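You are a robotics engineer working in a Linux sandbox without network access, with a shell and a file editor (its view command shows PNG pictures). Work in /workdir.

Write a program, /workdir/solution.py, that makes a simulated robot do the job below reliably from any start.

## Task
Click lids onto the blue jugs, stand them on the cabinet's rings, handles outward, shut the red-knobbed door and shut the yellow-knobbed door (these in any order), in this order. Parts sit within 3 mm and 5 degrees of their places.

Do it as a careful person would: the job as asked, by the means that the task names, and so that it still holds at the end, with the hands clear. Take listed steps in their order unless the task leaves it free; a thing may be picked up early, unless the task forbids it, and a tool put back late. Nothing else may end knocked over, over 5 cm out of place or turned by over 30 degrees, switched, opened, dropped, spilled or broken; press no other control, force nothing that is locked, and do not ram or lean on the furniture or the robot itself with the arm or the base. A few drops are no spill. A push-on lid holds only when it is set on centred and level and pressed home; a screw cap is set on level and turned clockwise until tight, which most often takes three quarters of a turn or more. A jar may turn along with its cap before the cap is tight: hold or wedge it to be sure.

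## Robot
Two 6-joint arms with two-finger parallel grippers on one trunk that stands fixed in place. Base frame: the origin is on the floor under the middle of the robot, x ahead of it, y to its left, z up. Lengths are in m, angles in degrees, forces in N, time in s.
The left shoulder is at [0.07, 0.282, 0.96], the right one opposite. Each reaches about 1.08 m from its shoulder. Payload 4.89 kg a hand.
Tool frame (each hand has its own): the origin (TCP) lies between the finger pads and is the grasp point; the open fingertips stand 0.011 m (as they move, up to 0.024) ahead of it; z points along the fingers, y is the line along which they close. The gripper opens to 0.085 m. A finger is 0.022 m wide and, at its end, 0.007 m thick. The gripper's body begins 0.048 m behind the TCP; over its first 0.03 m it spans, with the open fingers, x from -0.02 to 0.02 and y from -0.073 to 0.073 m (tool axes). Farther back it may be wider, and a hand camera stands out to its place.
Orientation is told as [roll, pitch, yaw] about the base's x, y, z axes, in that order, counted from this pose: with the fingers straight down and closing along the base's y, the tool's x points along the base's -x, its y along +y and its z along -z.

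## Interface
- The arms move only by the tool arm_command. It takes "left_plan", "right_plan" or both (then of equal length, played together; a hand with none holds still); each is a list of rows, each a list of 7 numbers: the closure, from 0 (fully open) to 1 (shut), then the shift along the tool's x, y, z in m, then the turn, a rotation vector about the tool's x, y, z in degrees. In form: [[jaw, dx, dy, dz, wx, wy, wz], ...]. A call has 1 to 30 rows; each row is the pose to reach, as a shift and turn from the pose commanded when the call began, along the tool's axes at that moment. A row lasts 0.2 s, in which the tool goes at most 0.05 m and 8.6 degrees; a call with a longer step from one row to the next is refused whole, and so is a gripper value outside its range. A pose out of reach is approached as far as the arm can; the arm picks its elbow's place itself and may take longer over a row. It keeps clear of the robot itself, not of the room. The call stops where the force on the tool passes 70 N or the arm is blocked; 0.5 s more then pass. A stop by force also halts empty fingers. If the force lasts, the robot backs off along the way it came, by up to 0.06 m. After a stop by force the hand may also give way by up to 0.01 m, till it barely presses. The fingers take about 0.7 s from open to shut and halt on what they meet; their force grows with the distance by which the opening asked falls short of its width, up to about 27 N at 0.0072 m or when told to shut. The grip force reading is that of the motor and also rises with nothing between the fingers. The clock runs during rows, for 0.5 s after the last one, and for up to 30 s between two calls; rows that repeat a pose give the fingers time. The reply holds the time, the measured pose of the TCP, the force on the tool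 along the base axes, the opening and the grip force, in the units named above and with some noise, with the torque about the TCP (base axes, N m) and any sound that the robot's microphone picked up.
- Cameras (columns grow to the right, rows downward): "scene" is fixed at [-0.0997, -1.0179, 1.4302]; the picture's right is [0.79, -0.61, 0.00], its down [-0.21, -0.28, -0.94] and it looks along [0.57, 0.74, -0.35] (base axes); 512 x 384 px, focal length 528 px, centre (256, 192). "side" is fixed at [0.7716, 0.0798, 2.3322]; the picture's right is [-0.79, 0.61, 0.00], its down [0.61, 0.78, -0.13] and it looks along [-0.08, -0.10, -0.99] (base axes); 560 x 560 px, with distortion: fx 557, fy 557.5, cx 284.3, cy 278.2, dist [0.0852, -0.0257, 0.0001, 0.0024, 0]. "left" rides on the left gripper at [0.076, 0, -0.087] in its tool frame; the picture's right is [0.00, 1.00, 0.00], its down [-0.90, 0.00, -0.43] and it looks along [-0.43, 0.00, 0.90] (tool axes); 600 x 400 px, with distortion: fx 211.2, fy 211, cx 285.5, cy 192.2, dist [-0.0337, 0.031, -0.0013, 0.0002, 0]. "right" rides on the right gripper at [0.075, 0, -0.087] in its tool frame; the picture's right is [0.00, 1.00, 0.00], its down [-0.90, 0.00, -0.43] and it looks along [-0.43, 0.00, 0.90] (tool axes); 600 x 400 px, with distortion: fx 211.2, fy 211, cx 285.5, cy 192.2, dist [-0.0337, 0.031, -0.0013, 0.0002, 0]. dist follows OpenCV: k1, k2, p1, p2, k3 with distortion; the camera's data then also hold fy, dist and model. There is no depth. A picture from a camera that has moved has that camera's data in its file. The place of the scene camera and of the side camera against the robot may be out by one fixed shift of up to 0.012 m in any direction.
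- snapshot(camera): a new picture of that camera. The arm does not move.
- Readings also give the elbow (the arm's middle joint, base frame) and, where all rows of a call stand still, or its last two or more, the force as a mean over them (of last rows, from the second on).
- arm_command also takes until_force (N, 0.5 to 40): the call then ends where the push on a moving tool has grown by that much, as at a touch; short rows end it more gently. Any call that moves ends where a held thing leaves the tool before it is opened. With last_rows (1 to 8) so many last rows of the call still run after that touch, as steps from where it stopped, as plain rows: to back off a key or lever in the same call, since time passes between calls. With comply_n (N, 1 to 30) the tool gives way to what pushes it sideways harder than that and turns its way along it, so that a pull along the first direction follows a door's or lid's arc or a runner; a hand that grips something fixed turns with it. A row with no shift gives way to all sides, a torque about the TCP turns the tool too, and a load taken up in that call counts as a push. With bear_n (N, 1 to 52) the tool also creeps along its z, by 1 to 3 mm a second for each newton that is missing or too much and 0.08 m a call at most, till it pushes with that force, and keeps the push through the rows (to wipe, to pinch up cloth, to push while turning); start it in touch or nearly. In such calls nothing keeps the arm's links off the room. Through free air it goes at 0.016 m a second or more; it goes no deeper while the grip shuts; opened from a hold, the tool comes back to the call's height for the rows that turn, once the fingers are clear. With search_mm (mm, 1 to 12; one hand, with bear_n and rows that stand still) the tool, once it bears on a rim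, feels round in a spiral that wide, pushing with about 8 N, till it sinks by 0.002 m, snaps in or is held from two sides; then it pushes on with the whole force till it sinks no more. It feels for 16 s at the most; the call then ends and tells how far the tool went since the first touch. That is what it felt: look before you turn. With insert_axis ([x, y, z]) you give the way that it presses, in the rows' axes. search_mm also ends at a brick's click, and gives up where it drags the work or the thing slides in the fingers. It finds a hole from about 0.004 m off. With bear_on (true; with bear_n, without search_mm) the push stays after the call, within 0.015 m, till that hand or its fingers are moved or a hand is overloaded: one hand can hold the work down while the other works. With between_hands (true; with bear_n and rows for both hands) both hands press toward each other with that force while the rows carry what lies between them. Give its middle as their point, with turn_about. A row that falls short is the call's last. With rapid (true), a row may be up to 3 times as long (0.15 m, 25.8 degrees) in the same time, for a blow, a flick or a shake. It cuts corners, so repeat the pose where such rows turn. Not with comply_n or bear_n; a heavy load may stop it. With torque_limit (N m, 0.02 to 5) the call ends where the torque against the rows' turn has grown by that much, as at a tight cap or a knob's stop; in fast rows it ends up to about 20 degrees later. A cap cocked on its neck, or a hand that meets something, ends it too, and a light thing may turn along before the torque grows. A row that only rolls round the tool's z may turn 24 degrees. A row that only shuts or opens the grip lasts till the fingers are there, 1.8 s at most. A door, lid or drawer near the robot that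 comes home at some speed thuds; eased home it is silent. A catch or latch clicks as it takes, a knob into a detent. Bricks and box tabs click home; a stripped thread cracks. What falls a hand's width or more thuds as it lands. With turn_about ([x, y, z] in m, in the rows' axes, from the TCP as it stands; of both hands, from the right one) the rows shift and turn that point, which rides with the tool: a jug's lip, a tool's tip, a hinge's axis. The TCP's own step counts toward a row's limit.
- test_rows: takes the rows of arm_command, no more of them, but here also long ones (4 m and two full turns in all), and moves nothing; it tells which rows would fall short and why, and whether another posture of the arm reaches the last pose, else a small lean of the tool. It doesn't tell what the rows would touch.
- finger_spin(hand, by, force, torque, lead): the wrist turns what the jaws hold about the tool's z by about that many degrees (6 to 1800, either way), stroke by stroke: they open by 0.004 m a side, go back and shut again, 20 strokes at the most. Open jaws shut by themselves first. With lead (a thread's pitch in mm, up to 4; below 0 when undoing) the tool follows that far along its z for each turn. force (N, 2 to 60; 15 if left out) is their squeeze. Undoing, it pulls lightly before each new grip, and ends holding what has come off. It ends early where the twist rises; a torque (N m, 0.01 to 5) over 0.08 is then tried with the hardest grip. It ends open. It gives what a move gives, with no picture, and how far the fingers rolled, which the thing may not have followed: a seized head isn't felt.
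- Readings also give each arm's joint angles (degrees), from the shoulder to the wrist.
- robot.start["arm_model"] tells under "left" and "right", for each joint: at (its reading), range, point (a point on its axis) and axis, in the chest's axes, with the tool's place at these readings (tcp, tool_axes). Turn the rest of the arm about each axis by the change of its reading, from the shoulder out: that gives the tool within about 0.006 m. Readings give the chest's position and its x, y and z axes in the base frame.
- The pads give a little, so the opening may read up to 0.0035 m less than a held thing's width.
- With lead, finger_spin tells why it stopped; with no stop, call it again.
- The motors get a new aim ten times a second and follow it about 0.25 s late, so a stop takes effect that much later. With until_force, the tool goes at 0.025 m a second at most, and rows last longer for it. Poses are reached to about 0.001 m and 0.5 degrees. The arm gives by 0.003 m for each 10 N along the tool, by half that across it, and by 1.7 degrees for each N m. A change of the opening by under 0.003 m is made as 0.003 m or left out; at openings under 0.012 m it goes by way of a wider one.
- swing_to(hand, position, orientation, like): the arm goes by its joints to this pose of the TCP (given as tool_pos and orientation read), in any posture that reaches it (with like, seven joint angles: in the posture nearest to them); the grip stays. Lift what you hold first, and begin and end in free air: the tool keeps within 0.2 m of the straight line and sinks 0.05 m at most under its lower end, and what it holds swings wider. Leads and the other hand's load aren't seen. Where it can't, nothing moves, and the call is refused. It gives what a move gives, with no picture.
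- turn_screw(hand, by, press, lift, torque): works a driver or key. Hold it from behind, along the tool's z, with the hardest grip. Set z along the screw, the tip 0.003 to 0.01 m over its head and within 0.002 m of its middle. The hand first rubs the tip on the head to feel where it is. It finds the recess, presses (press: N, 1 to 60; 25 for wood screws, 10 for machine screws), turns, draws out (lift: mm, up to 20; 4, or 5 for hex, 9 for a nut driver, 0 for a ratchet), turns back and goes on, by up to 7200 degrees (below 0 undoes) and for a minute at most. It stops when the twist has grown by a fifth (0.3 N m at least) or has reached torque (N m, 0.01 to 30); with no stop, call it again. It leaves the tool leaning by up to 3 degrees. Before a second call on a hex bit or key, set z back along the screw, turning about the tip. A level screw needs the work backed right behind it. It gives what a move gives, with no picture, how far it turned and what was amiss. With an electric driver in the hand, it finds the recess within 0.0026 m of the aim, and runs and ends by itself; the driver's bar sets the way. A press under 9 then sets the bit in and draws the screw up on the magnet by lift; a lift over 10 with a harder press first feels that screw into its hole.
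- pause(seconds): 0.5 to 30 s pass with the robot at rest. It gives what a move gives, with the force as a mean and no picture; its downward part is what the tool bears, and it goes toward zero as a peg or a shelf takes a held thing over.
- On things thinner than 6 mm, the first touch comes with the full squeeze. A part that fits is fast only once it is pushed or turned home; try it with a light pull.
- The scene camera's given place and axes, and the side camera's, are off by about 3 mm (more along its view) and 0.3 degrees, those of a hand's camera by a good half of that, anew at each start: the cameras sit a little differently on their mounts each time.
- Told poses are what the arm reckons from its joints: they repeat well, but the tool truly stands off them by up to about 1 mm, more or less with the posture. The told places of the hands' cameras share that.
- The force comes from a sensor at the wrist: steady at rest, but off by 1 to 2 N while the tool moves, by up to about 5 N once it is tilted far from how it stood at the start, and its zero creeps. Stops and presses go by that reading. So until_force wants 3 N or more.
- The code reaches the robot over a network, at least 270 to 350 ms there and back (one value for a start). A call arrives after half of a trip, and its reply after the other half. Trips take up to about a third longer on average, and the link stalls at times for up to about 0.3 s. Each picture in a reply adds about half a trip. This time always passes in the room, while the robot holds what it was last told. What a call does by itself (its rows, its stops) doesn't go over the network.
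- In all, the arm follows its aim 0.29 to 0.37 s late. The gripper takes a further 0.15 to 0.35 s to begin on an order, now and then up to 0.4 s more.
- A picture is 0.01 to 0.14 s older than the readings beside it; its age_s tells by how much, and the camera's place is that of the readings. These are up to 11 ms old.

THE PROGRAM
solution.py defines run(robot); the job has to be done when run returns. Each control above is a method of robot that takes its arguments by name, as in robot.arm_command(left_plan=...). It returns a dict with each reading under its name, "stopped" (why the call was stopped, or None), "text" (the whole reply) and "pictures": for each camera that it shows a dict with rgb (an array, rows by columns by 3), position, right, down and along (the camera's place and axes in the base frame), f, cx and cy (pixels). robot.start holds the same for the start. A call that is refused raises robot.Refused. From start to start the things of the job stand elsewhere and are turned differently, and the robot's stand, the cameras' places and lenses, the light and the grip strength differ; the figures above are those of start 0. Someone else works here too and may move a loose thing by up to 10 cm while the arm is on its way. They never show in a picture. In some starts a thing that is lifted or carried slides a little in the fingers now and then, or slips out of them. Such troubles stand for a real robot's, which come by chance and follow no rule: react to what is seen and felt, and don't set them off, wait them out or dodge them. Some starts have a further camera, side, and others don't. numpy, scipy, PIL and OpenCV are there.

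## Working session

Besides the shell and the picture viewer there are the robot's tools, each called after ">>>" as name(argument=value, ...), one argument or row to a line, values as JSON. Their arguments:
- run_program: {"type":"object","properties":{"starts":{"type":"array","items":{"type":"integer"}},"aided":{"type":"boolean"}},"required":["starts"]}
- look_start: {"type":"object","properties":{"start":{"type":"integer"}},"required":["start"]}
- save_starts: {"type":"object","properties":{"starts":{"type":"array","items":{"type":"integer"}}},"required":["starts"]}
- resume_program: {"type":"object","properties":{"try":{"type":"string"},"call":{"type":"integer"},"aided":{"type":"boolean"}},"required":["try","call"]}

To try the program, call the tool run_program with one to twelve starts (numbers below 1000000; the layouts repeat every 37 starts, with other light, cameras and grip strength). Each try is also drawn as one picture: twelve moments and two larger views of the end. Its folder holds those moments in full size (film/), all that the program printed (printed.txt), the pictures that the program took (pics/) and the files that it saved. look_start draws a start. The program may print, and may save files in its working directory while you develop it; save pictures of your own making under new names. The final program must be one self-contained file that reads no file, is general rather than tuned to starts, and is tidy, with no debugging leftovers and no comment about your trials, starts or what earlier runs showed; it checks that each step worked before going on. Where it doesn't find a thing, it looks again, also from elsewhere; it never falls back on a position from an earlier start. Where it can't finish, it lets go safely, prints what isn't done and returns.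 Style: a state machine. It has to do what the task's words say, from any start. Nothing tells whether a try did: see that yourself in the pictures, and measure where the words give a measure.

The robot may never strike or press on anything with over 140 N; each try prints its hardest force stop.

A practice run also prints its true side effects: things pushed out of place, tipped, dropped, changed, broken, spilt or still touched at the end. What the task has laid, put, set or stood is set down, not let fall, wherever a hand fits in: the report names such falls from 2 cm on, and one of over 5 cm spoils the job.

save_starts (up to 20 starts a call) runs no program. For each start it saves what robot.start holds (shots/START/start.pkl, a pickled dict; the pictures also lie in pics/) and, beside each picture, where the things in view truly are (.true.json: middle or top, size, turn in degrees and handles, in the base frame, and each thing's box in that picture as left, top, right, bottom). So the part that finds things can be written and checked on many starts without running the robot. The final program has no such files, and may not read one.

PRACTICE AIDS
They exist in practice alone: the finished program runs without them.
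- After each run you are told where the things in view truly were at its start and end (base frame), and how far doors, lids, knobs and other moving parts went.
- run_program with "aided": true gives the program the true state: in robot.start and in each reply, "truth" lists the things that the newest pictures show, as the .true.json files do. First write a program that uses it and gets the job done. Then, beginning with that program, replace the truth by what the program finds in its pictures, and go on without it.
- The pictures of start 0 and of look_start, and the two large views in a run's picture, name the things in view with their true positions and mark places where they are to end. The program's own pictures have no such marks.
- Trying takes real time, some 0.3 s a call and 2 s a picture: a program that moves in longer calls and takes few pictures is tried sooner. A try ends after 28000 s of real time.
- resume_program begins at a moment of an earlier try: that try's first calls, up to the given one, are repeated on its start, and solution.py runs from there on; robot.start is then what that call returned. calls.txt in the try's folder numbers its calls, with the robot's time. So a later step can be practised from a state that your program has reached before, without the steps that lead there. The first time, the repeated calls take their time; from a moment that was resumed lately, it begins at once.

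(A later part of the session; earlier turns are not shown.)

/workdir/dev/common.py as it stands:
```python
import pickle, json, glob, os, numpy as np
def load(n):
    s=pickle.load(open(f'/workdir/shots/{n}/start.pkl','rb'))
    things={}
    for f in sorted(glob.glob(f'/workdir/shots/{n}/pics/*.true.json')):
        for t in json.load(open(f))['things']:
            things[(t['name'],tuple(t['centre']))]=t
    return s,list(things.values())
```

View /workdir/dev/m_scene.png

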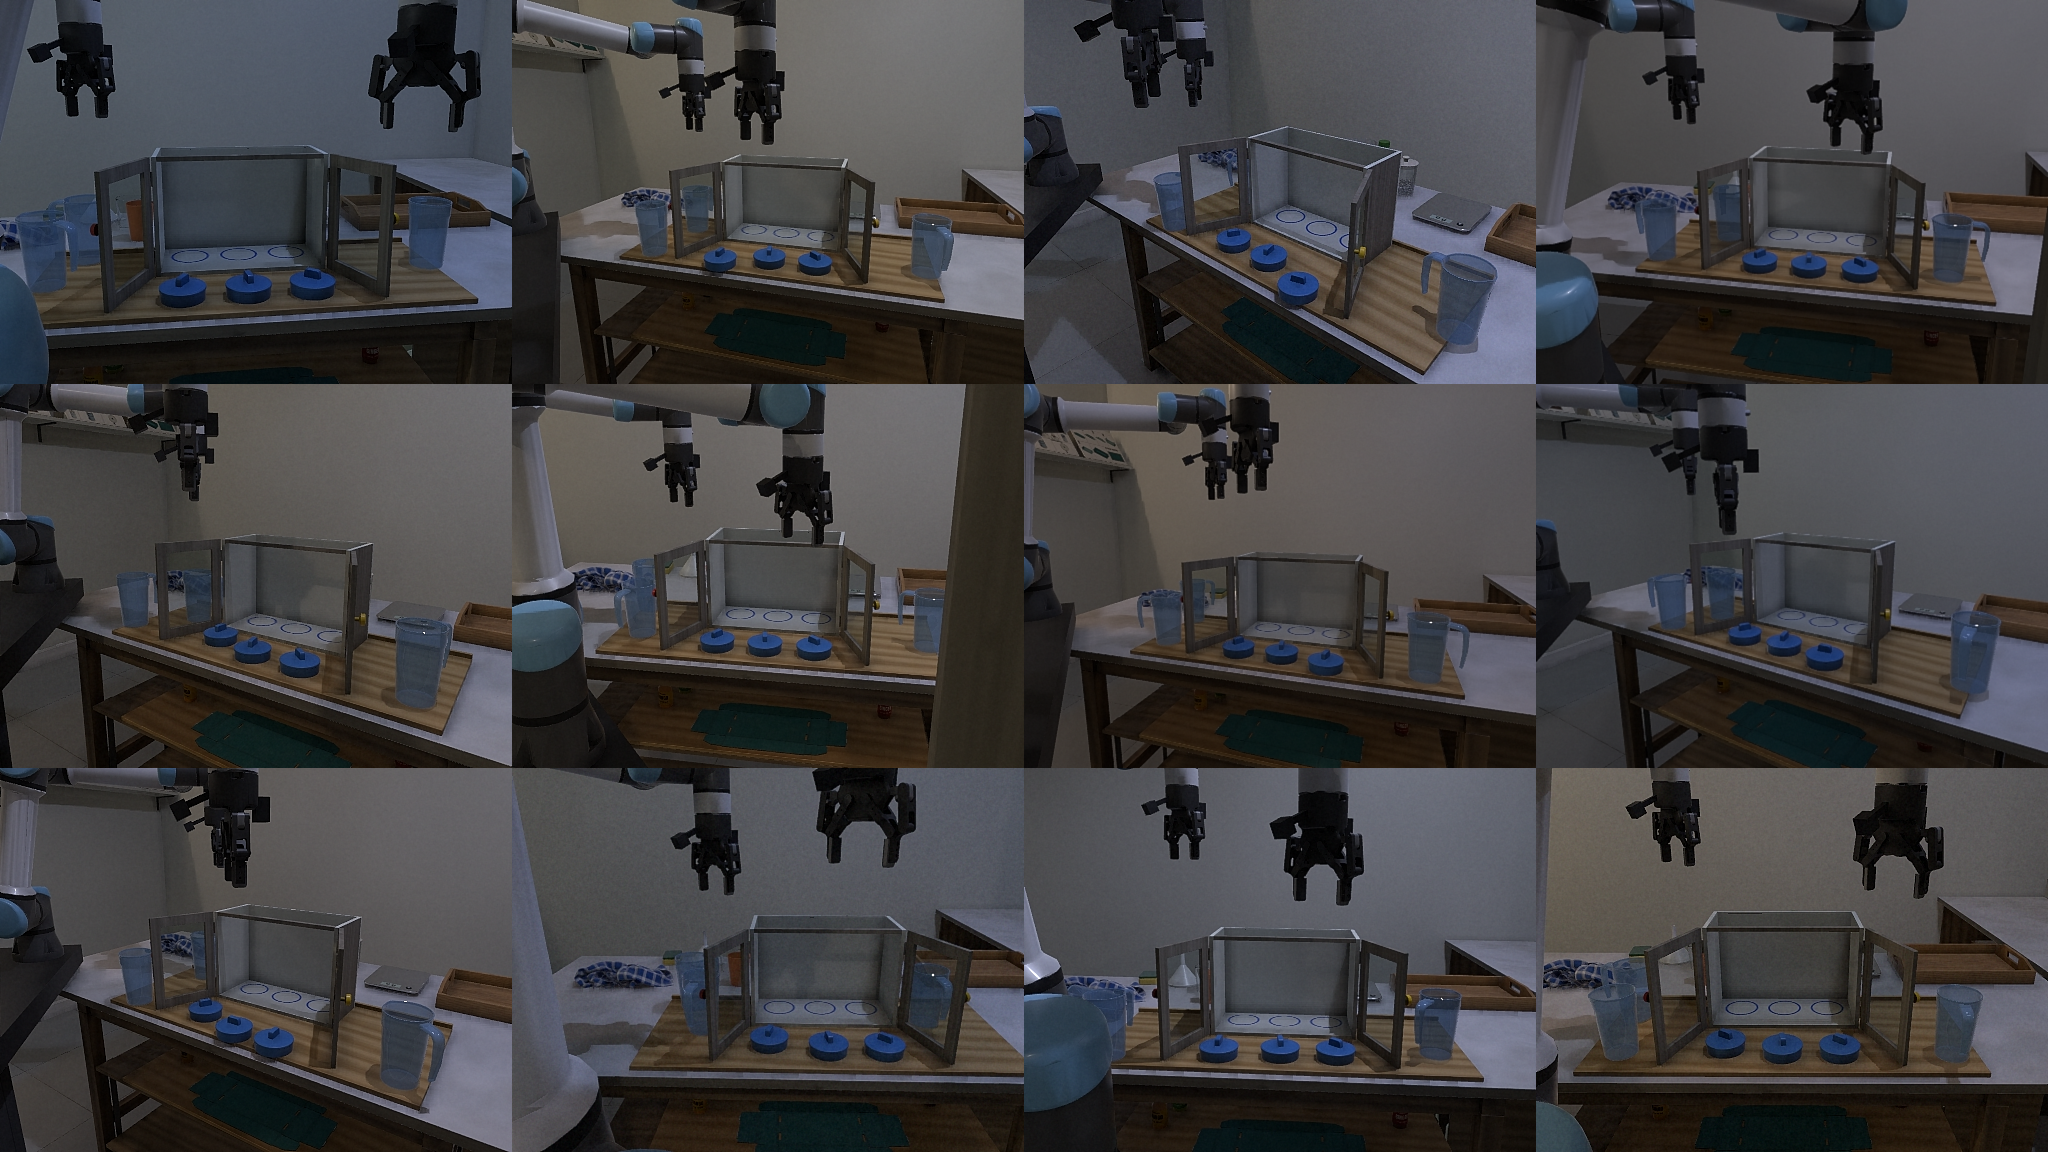

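View /workdir/dev/m_side.png

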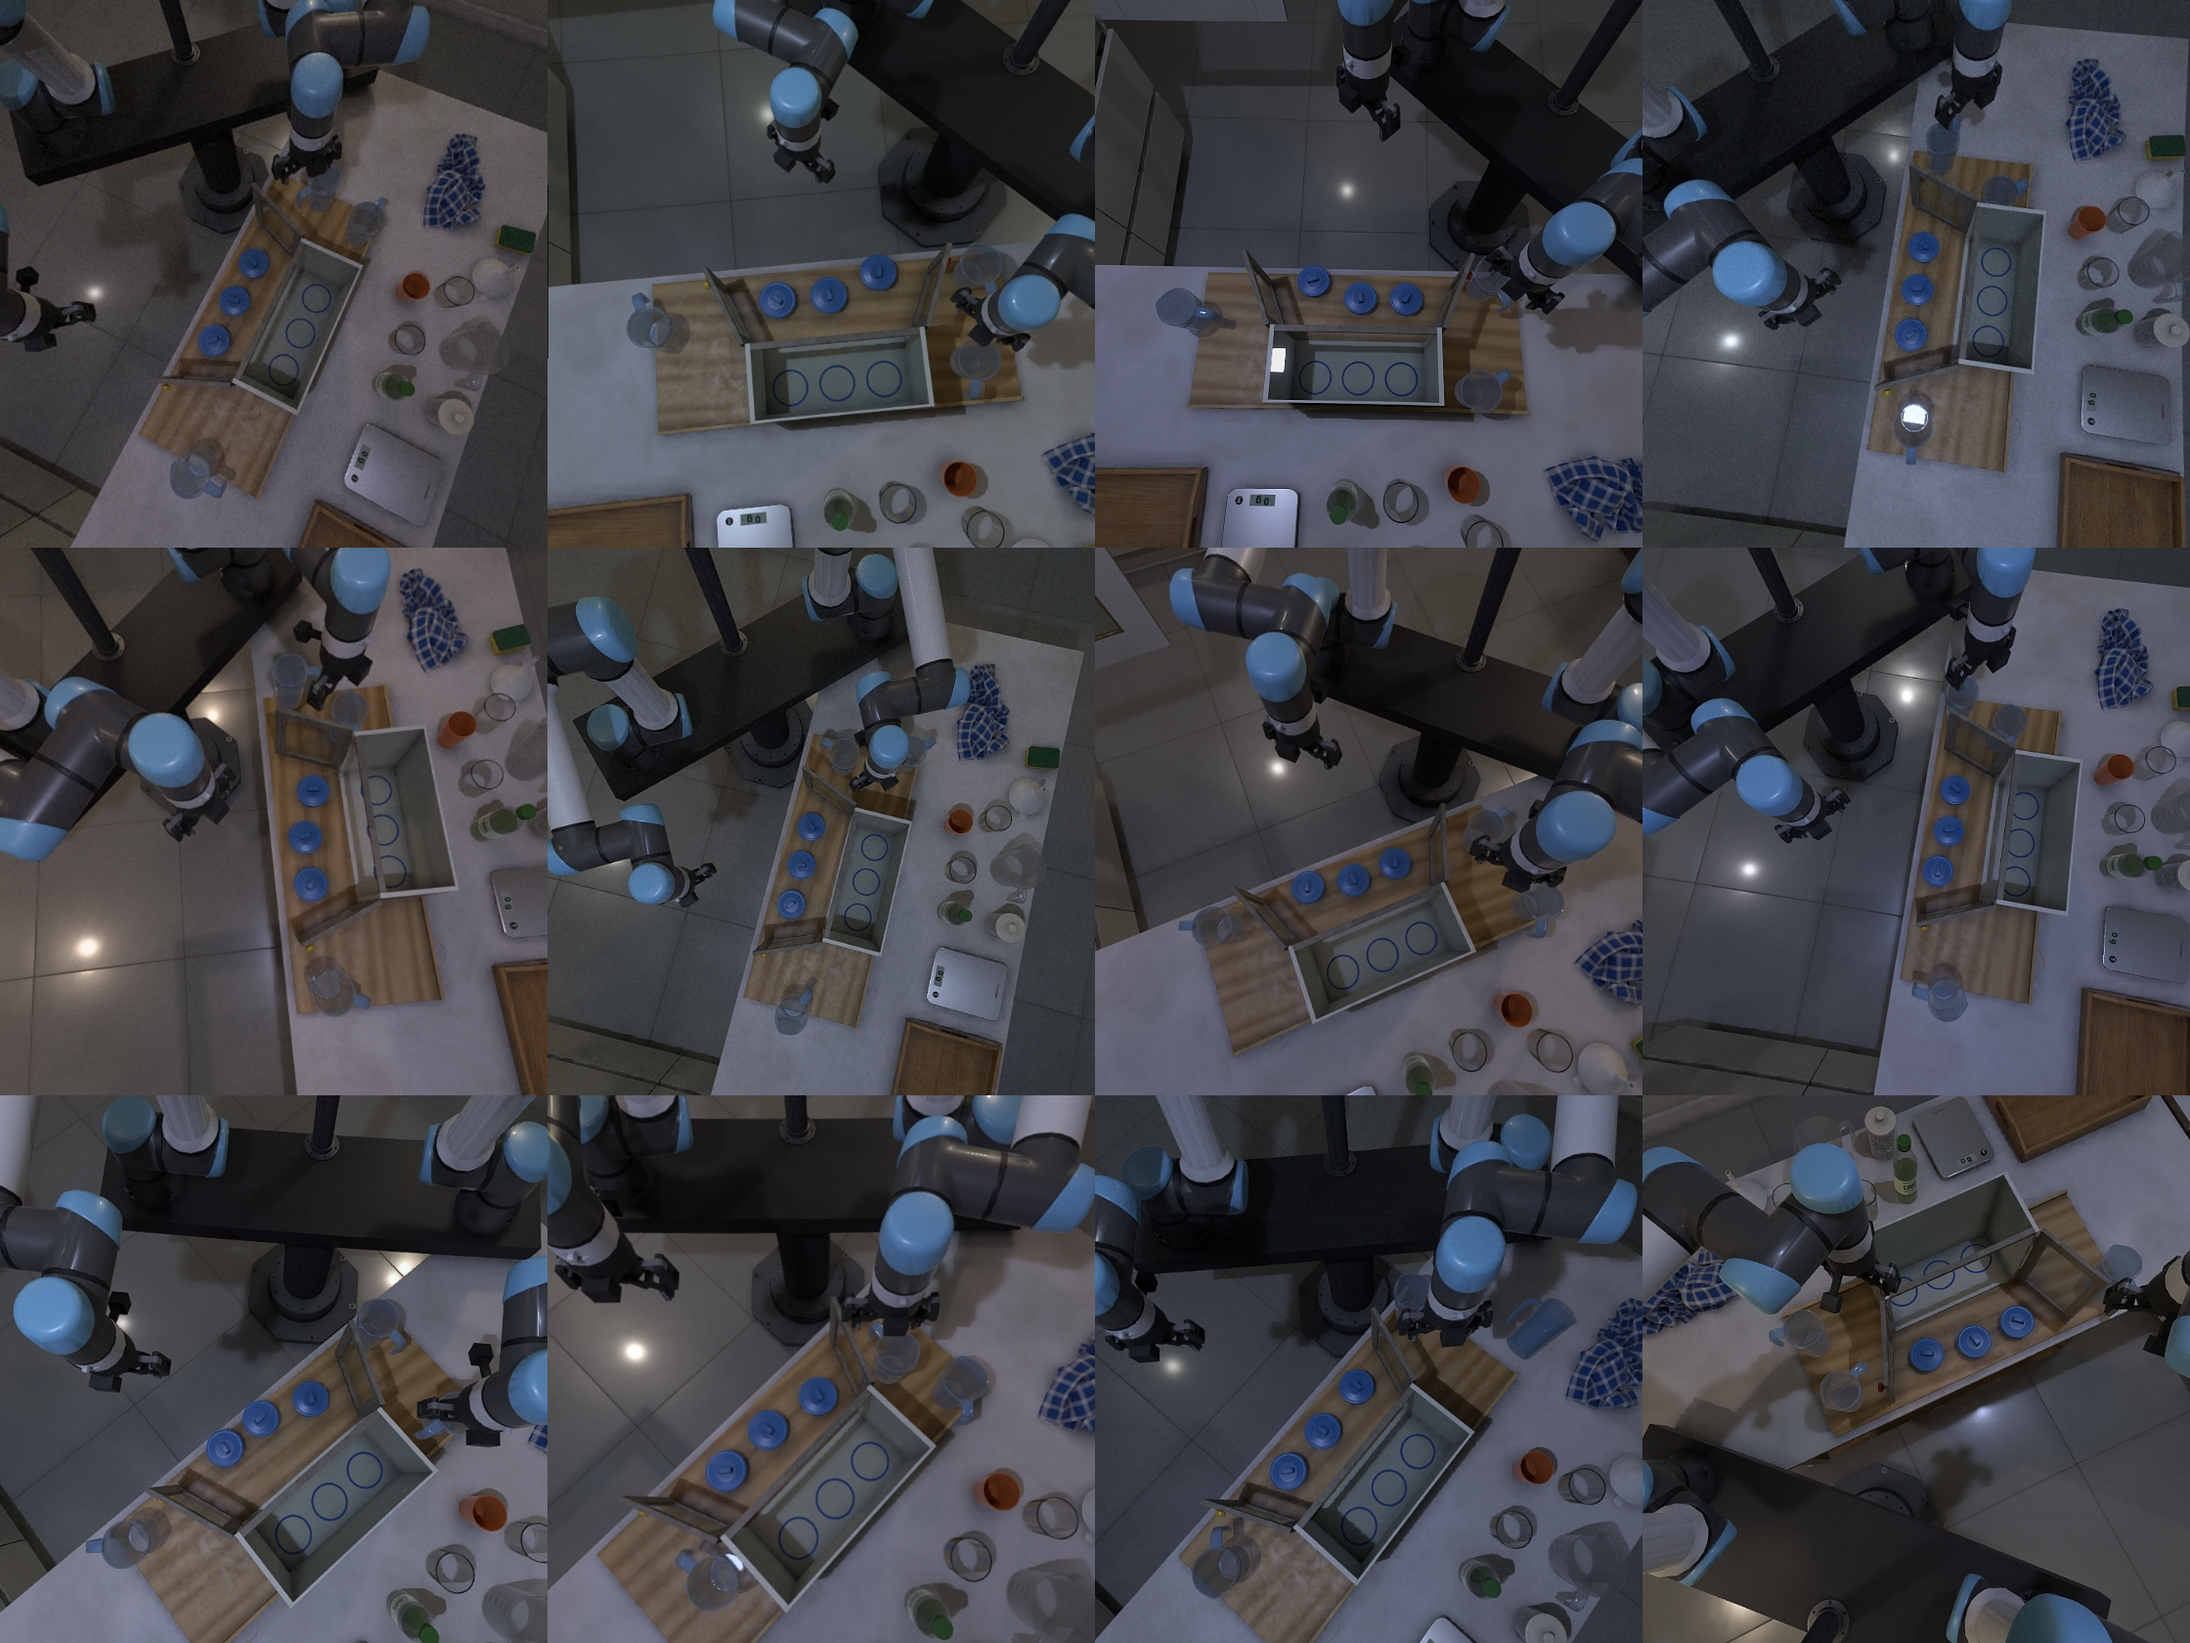

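```bash
cd /workdir/dev; python3 -c "
from common import *
import cv2
def crop(n,cam,box,sc):
    s,T=load(n); im=s['pictures'][cam]['rgb'][box[1]:box[3],box[0]:box[2]]
    im=np.clip((im/255.)**0.7*1.3,0,1)*255
    return cv2.resize(im.astype(np.uint8),None,fx=sc,fy=sc,interpolation=cv2.INTER_CUBIC)
a=crop(1,'scene',(0,130,512,330),3)
b=crop(3,'scene',(120,120,512,370),3)
c=crop(7,'scene',(380,210,480,310),4)
M=np.zeros((600+750,1580,3),np.uint8);M[:600,:1536]=a;M[600:,:1176]=b;M[600:1000,1180:]=c
cv2.imwrite('t.png',M[...,::-1])
"
```

```text
(no output)
```

View /workdir/dev/t.png

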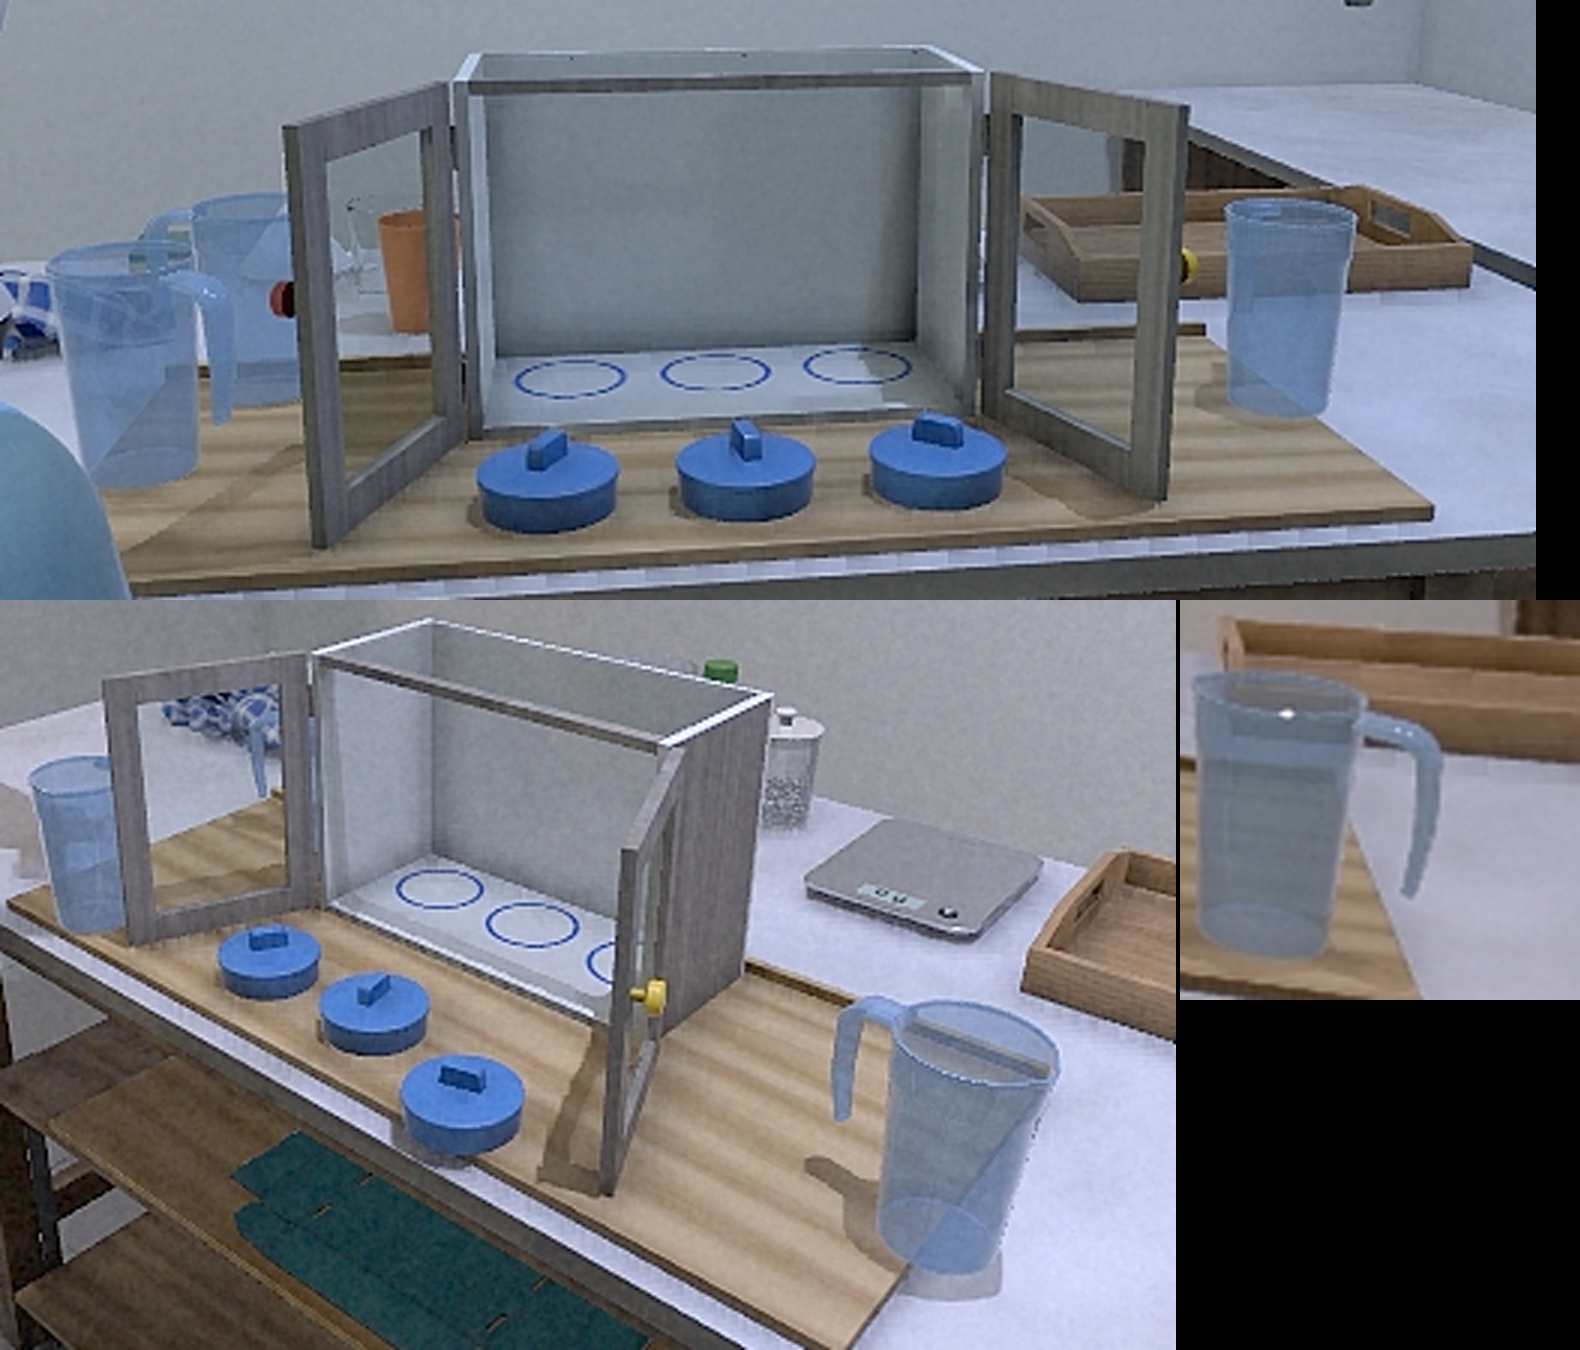

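```bash
cd /workdir/dev; cat > base.py <<'E'
import numpy as np, cv2, time, pickle
from scipy.spatial.transform import Rotation as Rot
DOWN=np.diag([-1.,1.,-1.])
def rot(axis,deg): return Rot.from_rotvec(np.radians(deg)*np.asarray(axis,float)/np.linalg.norm(axis)).as_matrix()
def tool_axes(yaw,tilt=0.,roll=0.):
    """fingers lean by tilt from straight down toward heading yaw; roll about the fingers"""
    return rot([0,0,1],yaw)@rot([0,1,0],-tilt)@DOWN@rot([0,0,1],roll)
def from_rpy(o): return Rot.from_euler('xyz',o,degrees=True).as_matrix()@DOWN
def to_rpy(R): return Rot.from_matrix(R@DOWN).as_euler('xyz',degrees=True)
def ik(side,p,R,flip=1):
    s=1 if side=='right' else -1
    b=np.array([0.06,-s*0.42,0.96]); z=R[:,2]
    w=np.asarray(p)-0.242*z-b
    d=np.hypot(w[0],w[1])
    if d<0.14: return None
    a=np.arctan2(w[1],w[0])-np.arcsin(s*0.134/d)
    f=np.array([np.cos(a),np.sin(a),0]); n=np.array([-np.sin(a),np.cos(a),0])
    e=np.cross(z,n); e=flip*e/np.linalg.norm(e)
    w4=w-0.1*e; r,h=w4@f,w4[2]
    c=(r*r+h*h-0.4255**2-0.392**2)/(2*0.4255*0.392)
    if abs(c)>1: return None
    q3=np.arccos(c); q2=np.arctan2(r,h)-np.arctan2(0.392*np.sin(q3),0.4255+0.392*c)
    q4=np.degrees(q2+q3-np.arctan2(e@f,e[2]))+90; q4=(q4+76)%360-76
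    z0=np.cross(n,e)
    q5=90-s*np.degrees(np.arctan2(np.cross(z0,z)@e,z0@z)); q5=(q5+180)%360-180
    q6=s*np.degrees(np.arctan2(np.cross(-e,R[:,0])@z,-e@R[:,0]))
    return np.array([s*np.degrees(a),np.degrees(q2),0,np.degrees(q3),q4,q5,q6])
class Dev:
    def __init__(s,robot):
        s.r=robot; s.last=dict(robot.start); s.jaw={'left':0.,'right':0.}; s.pics=[]; s.truth=robot.start.get('truth')
    def take(s,rep):
        s.last.update(rep); return rep
    def pose(s,h): return np.array(s.last[h+'_tool_pos']),from_rpy(s.last[h+'_orientation'])
    def move(s,h,p,R=None,jaw=None,step=0.04,turn=8.,hold=0,**kw):
        p0,R0=s.pose(h); R=R0 if R is None else R; p=np.asarray(p,float)
        if jaw is not None: s.jaw[h]=jaw
        w=Rot.from_matrix(R0.T@R).as_rotvec(); d=R0.T@(p-p0)
        n=int(max(1,np.ceil(np.linalg.norm(d)/step),np.ceil(np.degrees(np.linalg.norm(w))/turn)))
        if n+hold>30:
            s.move(h,(p0+p)/2,R0@Rot.from_rotvec(w/2).as_matrix(),jaw,step,turn,**kw); return s.move(h,p,R,jaw,step,turn,hold,**kw)
        rows=[[s.jaw[h],*(d*k/n).tolist(),*(np.degrees(w)*k/n).tolist()] for k in list(range(1,n+1))+[n]*hold]
        rep=s.take(s.r.arm_command(**{h+'_plan':rows},**kw))
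        p1,R1=s.pose(h)
        print('move',h,'t=%.1f'%rep['time'],'at',p1.round(4),'err',((p1-p)*1000).round(1),'%.2f'%np.degrees(np.linalg.norm(Rot.from_matrix(R1.T@R).as_rotvec())),'F',rep[h+'_ft_force'],'w',rep[h+'_gripper_width'],rep['stopped'] or '',rep.get('sound',''))
        return rep
    def grip(s,h,jaw):
        s.jaw[h]=jaw
        rep=s.take(s.r.arm_command(**{h+'_plan':[[jaw,0,0,0,0,0,0]]}))
        print('grip',h,rep[h+'_gripper_width'],rep[h+'_grip_force'],rep[h+'_ft_force'],rep[h+'_ft_torque']); return rep
    def snap(s,c,tag=''):
        rep=s.take(s.r.snapshot(camera=c)); p=dict(rep['pictures'][c]); p['cam']=c; p['tag']=tag; p['truth']=rep.get('truth')
        p['read']={k:v for k,v in rep.items() if k not in('pictures','truth','text')}
        s.pics.append(p); return p
    def save(s,name='dump.pkl'): pickle.dump(s.pics,open(name,'wb'))
def things(truth,name):
    if isinstance(truth,dict): truth=truth.get('things',truth)
    return [t for t in truth if t['name']==name]
E
python3 -c "
from common import *; from base import *
for n in (0,1,2):
  s,T=load(n)
  for h in('left','right'): print(ik(h,s[h+'_tool_pos'],from_rpy(s[h+'_orientation'])).round(1),s[h+'_joint angles'])
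"
cat > exp1.py <<'E'
def run(robot):
    D=Dev(robot); T=robot.start['truth']
    print(type(T), str(T)[:300])
    jug=sorted(things(T,'small blue jug'),key=lambda t:t['centre'][0])
    r=np.array(things(T,'red-knobbed door')[0]['pivot']); y=np.array(things(T,'yellow-knobbed door')[0]['pivot'])
    o=(r+y)/2; u=(y-r)/np.linalg.norm(y-r); v=np.array([-u[1],u[0],0]); Z=np.array([0,0,1.]); ang=np.degrees(np.arctan2(v[1],v[0]))
    rep=D.move('left',[0.45,0.55,1.2]); print(rep['text'],list(rep),list(rep['pictures']))
    t=time.time()
    D.move('right',o-0.2*v+0.42*Z,tool_axes(ang)); D.snap('right','over'); print(D.last['text'])
    D.move('right',o-0.115*v+0.15*Z,tool_axes(ang)); D.snap('right','lid')
    D.move('right',o-0.115*v+0.08*Z,tool_axes(ang)); D.snap('right','lid')
    D.move('right',o-0.14*v+0.15*Z,tool_axes(ang,30)); D.snap('right','lid')
    D.move('right',o-0.05*v+0.13*Z,tool_axes(ang,50)); D.snap('right','cab')
    D.snap('scene')
    print(D.last['right_joint angles'],ik('right',*D.pose('right')))
    D.move('right',o-0.25*v+0.10*Z,tool_axes(ang,50)); D.snap('right','cab')
    D.move('right',o-0.25*v+0.40*Z,tool_axes(ang,0))
    c=np.array(jug[-1]['centre']); hd=np.array(jug[-1]['handles'][0])-c; hd[2]=0; hd/=np.linalg.norm(hd); a=c-0.0225*hd; a[2]=0.722
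    ha=np.degrees(np.arctan2(hd[1],hd[0])); print(a,ha)
    D.move('right',a+0.36*Z,tool_axes(0,0))
    for yw in (0,90,-90):
        D.move('right',a+0.22*Z,tool_axes(yw,0)); D.snap('right','jugtop')
    f=np.array([np.cos(np.radians(ha+90)),np.sin(np.radians(ha+90)),0])
    D.move('right',a+0.3*Z-0.15*f,tool_axes(ha+90,0))
    D.move('right',a+0.3*Z-0.15*f,tool_axes(ha+90,50))
    D.move('right',a+0.12*Z-0.10*f+0.03*hd,tool_axes(ha+90,50)); D.snap('right','jugside')
    D.snap('scene')
    D.save()
E
cat > mk.sh <<'E'
#!/bin/bash
cd /workdir/dev; cat "$@" > /workdir/solution.py; python3 -m py_compile /workdir/solution.py
E
chmod +x mk.sh; ./mk.sh base.py exp1.py; python3 -c "
from common import *
for n in (7,9,11,12,15,30):
  s,T=load(n); print(n,[(t['centre'],t['yaw']-90) for t in T if t['name']=='small blue jug' and t['centre'][1]<-0.1])"
```

```text
[-4.3 -2.2  0.  92.3 90.1 90.  -4.3] [-4.3, -2.2, 0.0, 92.2, 90.0, 90.0, -4.3]
[15.5  6.1  0.  86.4 92.4 90.1 15.5] [15.5, 6.1, 0.0, 86.4, 92.4, 90.0, 15.6]
[ 15.2   6.4   0.   93.8 100.3  89.9  15.2] [15.2, 6.4, 0.0, 93.8, 100.3, 89.9, 15.2]
[-11.6  17.9   0.   80.7  98.6  90.  -11.6] [-11.6, 17.9, 0.0, 80.6, 98.5, 90.0, -11.6]
[-0.   1.7  0.  98.  99.6 90.  -0. ] [0.0, 1.7, 0.0, 97.9, 99.6, 90.0, 0.0]
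[13.4  4.2  0.  93.7 97.9 90.  13.4] [13.4, 4.2, 0.0, 93.7, 97.9, 90.0, 13.4]
7 [([0.914, -0.338, 0.796], -68.0)]
9 [([0.924, -0.359, 0.796], -81.0)]
11 [([0.89, -0.326, 0.796], -180.0)]
12 [([0.874, -0.375, 0.796], -141.0)]
15 [([1.062, -0.411, 0.796], -119.0)]
30 [([0.913, -0.459, 0.796], -130.0)]
```

>>> run_program(
  starts=[12],
  aided=true,
)

```text
start 12: the program ran to its end; ended at 38 s after 27 calls; force stops 0; side effects: none; picture: runs/003_start12/film.png
truly, at the start (base frame, m): small blue jug middle [0.475, 0.304, 0.796], turned -150.0 degrees; small blue jug middle [0.396, 0.147, 0.796], turned 72.0 degrees; small blue jug middle [0.874, -0.375, 0.796], turned -51.0 degrees; blue lid middle [0.552, 0.004, 0.745], turned 13.0 degrees; blue lid middle [0.627, -0.101, 0.745], turned -35.0 degrees; blue lid middle [0.716, -0.19, 0.745], turned 5.0 degrees; red-knobbed door middle [0.491, 0.079, 0.851], turned to 112.0 degrees (shut 0.0, open 120.0); yellow-knobbed door middle [0.808, -0.237, 0.851], turned to 112.0 degrees (shut 0.0, open 120.0); jug cabinet middle [0.765, 0.036, 0.849], turned -45.0 degrees
truly, at the end (base frame, m): small blue jug middle [0.475, 0.304, 0.796], turned -150.0 degrees; small blue jug middle [0.396, 0.147, 0.796], turned 72.0 degrees; small blue jug middle [0.874, -0.375, 0.796], turned -51.0 degrees; blue lid middle [0.552, 0.004, 0.745], turned 13.0 degrees; blue lid middle [0.627, -0.101, 0.745], turned -35.0 degrees; blue lid middle [0.716, -0.19, 0.745], turned 5.0 degrees; red-knobbed door middle [0.491, 0.079, 0.851], turned to 112.0 degrees (shut 0.0, open 120.0); yellow-knobbed door middle [0.808, -0.237, 0.851], turned to 112.0 degrees (shut 0.0, open 120.0); jug cabinet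 middle [0.765, 0.036, 0.849], turned -45.0 degrees; pine board middle [0.704, -0.025, 0.722], turned -45.0 degrees
truly, parts that move: red-knobbed door turns from 0 (shut) to 120 (open) degrees: 112 at the start, 112 to 112 on the way, 112 at the end; yellow-knobbed door turns from 0 (shut) to 120 (open) degrees: 112 at the start, 112 to 112 on the way, 112 at the end; teal gift box front wall turns from 90 (shut) to 0 (open) degrees: 0 at the start, 0 to 0 on the way, 0 at the end; teal gift box back wall turns from 90 (shut) to 0 (open) degrees: 0 at the start, 0 to 0 on the way, 0 at the end; teal gift box left outer wall turns from 90 (shut) to 0 (open) degrees: 0 at the start, 0 to 0 on the way, 0 at the end; teal gift box right outer wall turns from 90 (shut) to 0 (open) degrees: 0 at the start, 0 to 0 on the way, 0 at the end; teal gift box right wall top turns from 90 (shut) to 0 (open) degrees: 0 at the start, 0 to 0 on the way, 0 at the end; teal gift box left wall top turns from 90 (shut) to 0 (open) degrees: 0 at the start, 0 to 0 on the way, 0 at the end
0.1, 0.0, -0.1]
right_ft_torque: [0.01, -0.01, -0.01]
right_gripper_width: 0.0851
right_grip_force: 0.0
right_joint angles: [-5.2, 11.6, 0.0, 80.6, 92.2, 90.0, -5.2]
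right_elbow: [0.1461, -0.421, 1.376]
left joints allow a turn about the tool's z of: [130.0, -210.0]
chest position: [-0.0001, -0.0, 0.96]
chest axes: [[1.0, 0.0001, 0.0001], [-0.0001, 1.0, 0.0001], [-0.0001, -0.0001, 1.0]] ['stopped', 'text', 'time', 'left_tool_pos', 'left_orientation', 'left_ft_force', 'left_ft_torque', 'left_gripper_width', 'left_grip_force', 'left_joint angles', 'left_elbow', 'right_tool_pos', 'right_orientation', 'right_ft_force', 'right_ft_torque', 'right_gripper_width', 'right_grip_force', 'right_joint angles', 'right_elbow', "left joints allow a turn about the tool's z of", 'chest position', 'chest axes', 'truth', 'pictures'] []
move right t=5.2 at [ 0.5669 -0.1612  1.1416] err [ 0.1 -0.1 -0.4] 0.24 F [0.2, 0.0, -0.9] w 0.0851  
taken
move right t=8.3 at [ 0.6271 -0.0998  0.8726] err [0.1 1.4 0.6] 0.38 F [-0.4, -0.1, -0.6] w 0.0851  
move right t=10.2 at [ 0.6274 -0.1011  0.8017] err [ 0.4  0.1 -0.3] 0.48 F [0.4, -0.4, 0.3] w 0.0851  
move right t=12.4 at [ 0.6095 -0.1193  0.8728] err [ 0.2 -0.5  0.8] 0.20 F [0.3, -0.6, -1.6] w 0.0851  
move right t=14.5 at [ 0.6725 -0.055   0.8524] err [-0.6  0.3  0.4] 0.20 F [0.2, -0.8, -1.6] w 0.0851  
[11.5, 39.5, 0.0, 113.6, 197.7, 65.2, -23.1] [ 11.47895987  39.51800927   0.         113.6876492  197.85023646
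  65.12189699 -23.07114762]
move right t=17.6 at [ 0.5318 -0.1967  0.8207] err [ 0.4 -0.3 -1.3] 0.54 F [0.5, -0.7, -2.0] w 0.0851  
move right t=20.7 at [ 0.5311 -0.196   1.1219] err [-0.3  0.4 -0.1] 0.15 F [0.1, 0.0, -0.6] w 0.0851  
[ 0.89142988 -0.36077153  0.722     ] -140.77432590266332
move right t=23.7 at [ 0.891  -0.3603  1.0827] err [-0.4  0.5  0.7] 0.20 F [-0.4, 0.6, 1.1] w 0.0851  
move right t=25.4 at [ 0.8911 -0.3621  0.9415] err [-0.3 -1.3 -0.5] 0.30 F [0.2, -0.2, 0.1] w 0.0851  
move right t=29.3 at [ 0.8922 -0.3609  0.941 ] err [ 0.8 -0.1 -1. ] 0.62 F [-0.4, -0.3, -0.4] w 0.0851  
move right t=32.9 at [ 0.892  -0.3592  0.9419] err [ 0.6  1.6 -0.1] 99.80 F [-0.2, 0.3, -0.1] w 0.0851  
move right t=34.6 at [ 0.8915 -0.3583  0.9419] err [  94.9 -113.7  -80.1] 139.13 F [-0.1, -0.3, -0.1] w 0.0851  
move right t=35.7 at [ 0.891  -0.3565  0.9427] err [  94.4 -111.9  -79.3] 142.31 F [0.6, 0.2, -0.3] w 0.0851  
move right t=36.9 at [ 0.8908 -0.3552  0.9423] err [ 85.8 -52.9 100.3] 141.65 F [0.1, 0.4, -0.1] w 0.0851
```

```bash
cd /workdir; ls runs/003_start12 runs/003_start12/pics | head -40; head -c 700 runs/003_start12/printed.txt; cat runs/003_start12/calls.txt | head -5; cd dev; cat > view.py <<'E'
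import pickle,sys,cv2,numpy as np
def bright(im): return (np.clip((im/255.)**0.7*1.25,0,1)*255).astype(np.uint8)
def montage(ims,cols,name='t.png',sc=1):
    ims=[cv2.resize(i,None,fx=sc,fy=sc,interpolation=cv2.INTER_CUBIC if sc>1 else cv2.INTER_AREA) for i in ims]
    H=max(i.shape[0] for i in ims);W=max(i.shape[1] for i in ims); rows=-(-len(ims)//cols)
    M=np.zeros((H*rows,W*cols,3),np.uint8)
    for k,i in enumerate(ims): M[k//cols*H:k//cols*H+i.shape[0],k%cols*W:k%cols*W+i.shape[1]]=i
    cv2.imwrite('/workdir/dev/'+name,M[...,::-1])
E
python3 -c "
from view import *
P=pickle.load(open('../runs/003_start12/dump.pkl','rb'))
montage([bright(p['rgb']) for p in P[:9]],3)
"
```

```text
runs/003_start12:
calls.txt
dump.pkl
film
film.png
pics
printed.txt
solution.py

runs/003_start12/pics:
000_left.json
000_left.png
000_right.json
000_right.png
000_scene.json
000_scene.png
000_side.json
000_side.png
004_right.json
004_right.png
006_right.json
006_right.png
008_right.json
008_right.png
011_right.json
011_right.png
013_right.json
013_right.png
014_scene.json
014_scene.png
016_right.json
016_right.png
021_right.json
021_right.png
024_right.json
024_right.png
027_right.json
027_right.png
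031_right.json
031_right.png
<class 'list'> [{'name': 'small blue jug', 'centre': [0.475, 0.304, 0.796], 'size': [0.09, 0.135, 0.147], 'yaw': -150.0, 'tilt': 0, 'foot_top_z': [0.722, 0.869], 'handles': [[0.444, 0.358, 0.815]]}, {'name': 'small blue jug', 'centre': [0.396, 0.147, 0.796], 'size': [0.09, 0.135, 0.147], 'yaw': 72.0, 'tilt': 0, 'f
move left t=3.1 at [0.4492 0.5499 1.2001] err [-0.8 -0.1  0.1] 0.32 F [0.3, -0.6, 0.2] w 0.0851  
time: 3.1
left_tool_pos: [0.4492, 0.5499, 1.2001]
left_orientation: [-0.2, 0.0, 0.0]
left_ft_force: [0.3, -0.6, 0.2]
left_ft_torque: [0.09, 0.04, 0.0]
left_gripper_width: 0.0851
left_grip_force: 0.1
left_joint angles: [-37.7, -13.3, 0.0, 93.2, 79.8, 89.8, -37.6]
left_elbow: [-0.0131, 01 3.1 s arm_command
2 5.2 s arm_command
3 5.6 s snapshot
4 8.3 s arm_command
5 8.7 s snapshot
```

View /workdir/dev/t.png

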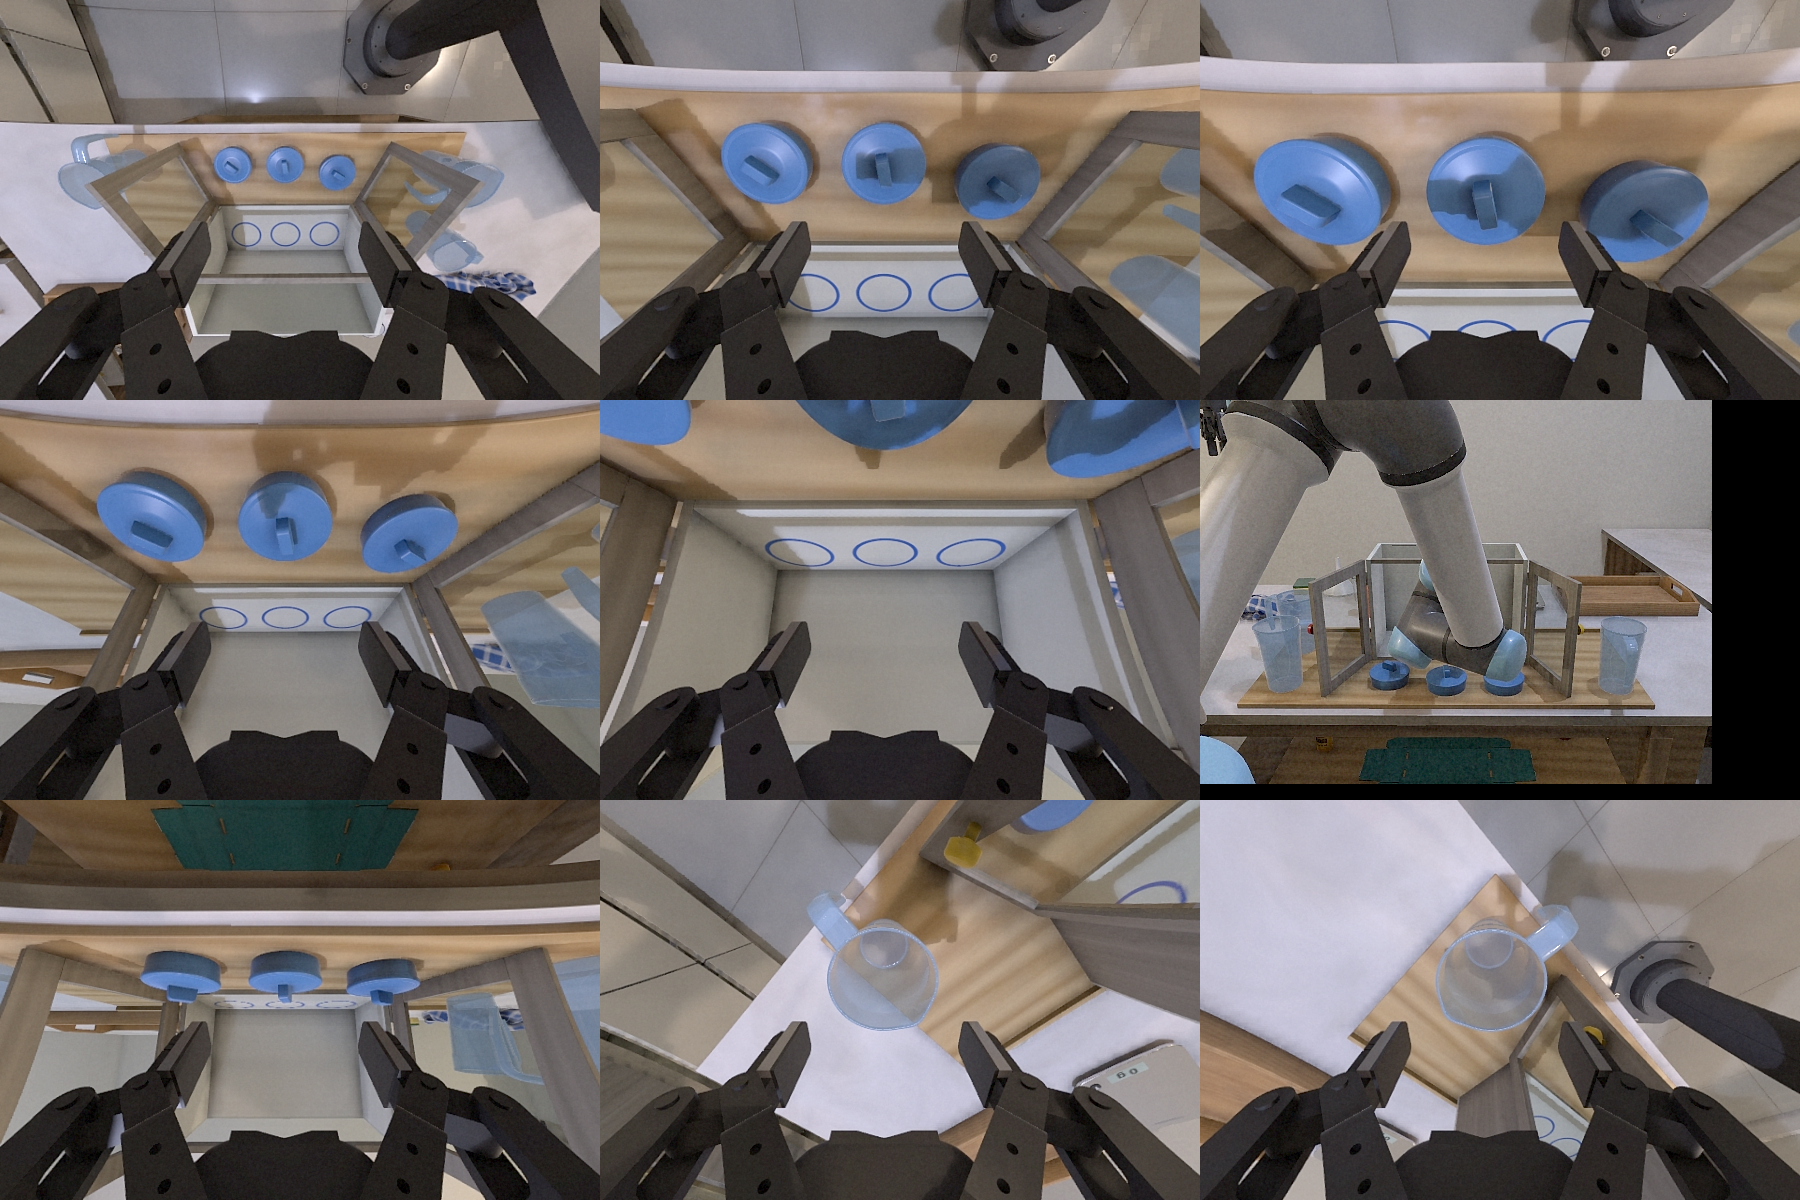

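```bash
cd /workdir/dev; cat > cam.py <<'E'
import numpy as np, cv2
def project(p,P):
    P=np.asarray(P,float); d=P-p['position']
    z=d@p['along']; x=d@p['right']/z; y=d@p['down']/z
    k1,k2,p1,p2,k3=p.get('dist',np.zeros(5)); r2=x*x+y*y; g=1+r2*(k1+r2*(k2+r2*k3))
    return np.stack([p['f']*(x*g+2*p1*x*y+p2*(r2+2*x*x))+p['cx'],p.get('fy',p['f'])*(y*g+p1*(r2+2*y*y)+2*p2*x*y)+p['cy']],-1)
def ortho(p,o,a,b,ra,rb,res=0.00025):
    A,B=np.meshgrid(np.arange(ra[0],ra[1],res),np.arange(rb[1],rb[0],-res))
    uv=project(p,o+A[...,None]*a+B[...,None]*b).astype(np.float32)
    return cv2.remap(p['rgb'],uv[...,0],uv[...,1],cv2.INTER_CUBIC)
def grid(im,ra,rb,res=0.00025,st=0.01):
    im=im.copy()
    for x in np.arange(np.ceil(ra[0]/st),ra[1]/st):
        c=int(round((x*st-ra[0])/res)); im[::4,c:c+1]=(255,0,0) if x==0 else (255,255,0) if x%5==0 else (0,0,0)
    for y in np.arange(np.ceil(rb[0]/st),rb[1]/st):
        r=int(round((rb[1]-y*st)/res)); im[r:r+1,::4]=(255,0,0) if y==0 else (255,255,0) if y%5==0 else (0,0,0)
    return im
E
python3 -c "
from view import *; from cam import *; from common import *
P=pickle.load(open('../runs/003_start12/dump.pkl','rb'))
print({k:v for k,v in P[0].items() if k not in('rgb','truth','read')})
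for n in range(0,40,4):
    s,T=load(n); p=s['pictures']['left']; print(n,p['f'],p['cx'],p['cy'],p.get('dist'),p.get('model'),(p['position']-s['left_tool_pos']).round(4), s['pictures']['scene'].get('model'),s['pictures']['side'].get('model'))
o=np.array([0.7085,-0.020,0.722]);u=np.array([1,-1,0])/2**.5;v=np.array([1,1,0])/2**.5;Z=np.array([0,0,1.])
a=np.array([ 0.89143,-0.36077,0.869]); h=np.array([np.cos(np.radians(-141)),np.sin(np.radians(-141)),0]); t=np.cross(Z,h)
ims=[grid(bright(ortho(P[k],a,h,t,(-.06,.1),(-.06,.06))),(-.06,.1),(-.06,.06)) for k in (7,8,9)]
l=np.array([0.627,-0.101,0.749]); h=np.array([np.cos(np.radians(-35)),np.sin(np.radians(-35)),0]); t=np.cross(Z,h)
ims+=[grid(bright(ortho(P[2],l,h,t,(-.08,.08),(-.06,.06))),(-.08,.08),(-.06,.06))]
ims+=[grid(bright(ortho(P[2],l+0.019*Z,h,t,(-.08,.08),(-.06,.06))),(-.08,.08),(-.06,.06))]
l[2]=0.722
ims+=[grid(bright(ortho(P[6],l,u,Z,(-.08,.08),(-.03,.09))),(-.08,.08),(-.03,.09))]
montage(ims,3)
"
```

```text
{'position': array([ 0.5135, -0.2137,  1.2301]), 'right': array([-0.7039,  0.7103,  0.0014]), 'down': array([0.6427, 0.6361, 0.427 ]), 'along': array([ 0.3024,  0.3015, -0.9043]), 'f': 211.2, 'cx': 285.5, 'cy': 192.2, 'fy': 211.0, 'dist': array([-0.0337,  0.031 , -0.0013,  0.0002,  0.    ]), 'model': 'radial', 'age_s': 0.038, 'cam': 'right', 'tag': 'over'}
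0 211.2 285.5 192.2 [-0.0337  0.031  -0.0013  0.0002  0.    ] radial [-0.0771 -0.0001  0.0869] None radial
4 211.2 285.5 192.2 [-0.0337  0.031  -0.0013  0.0002  0.    ] radial [-0.0749  0.0003  0.0872] None radial
8 211.2 285.5 192.2 [-0.0337  0.031  -0.0013  0.0002  0.    ] radial [-0.075   0.0004  0.0876] None radial
12 211.2 285.5 192.2 [-0.0337  0.031  -0.0013  0.0002  0.    ] radial [-0.0753 -0.0005  0.0872] None radial
16 211.2 285.5 192.2 [-0.0337  0.031  -0.0013  0.0002  0.    ] radial [-0.0757  0.0002  0.0875] None radial
20 211.2 285.5 192.2 [-0.0337  0.031  -0.0013  0.0002  0.    ] radial [-0.075   0.      0.0874] None radial
24 211.2 285.5 192.2 [-0.0337  0.031  -0.0013  0.0002  0.    ] radial [-0.0753 -0.0003  0.0877] None radial
28 211.2 285.5 192.2 [-0.0337  0.031  -0.0013  0.0002  0.    ] radial [-0.0753 -0.0001  0.0873] None radial
32 211.2 285.5 192.2 [-0.0337  0.031  -0.0013  0.0002  0.    ] radial [-0.0748 -0.0002  0.0873] None radial
36 211.2 285.5 192.2 [-0.0337  0.031  -0.0013  0.0002  0.    ] radial [-0.0751  0.0004  0.0875] None radial
```

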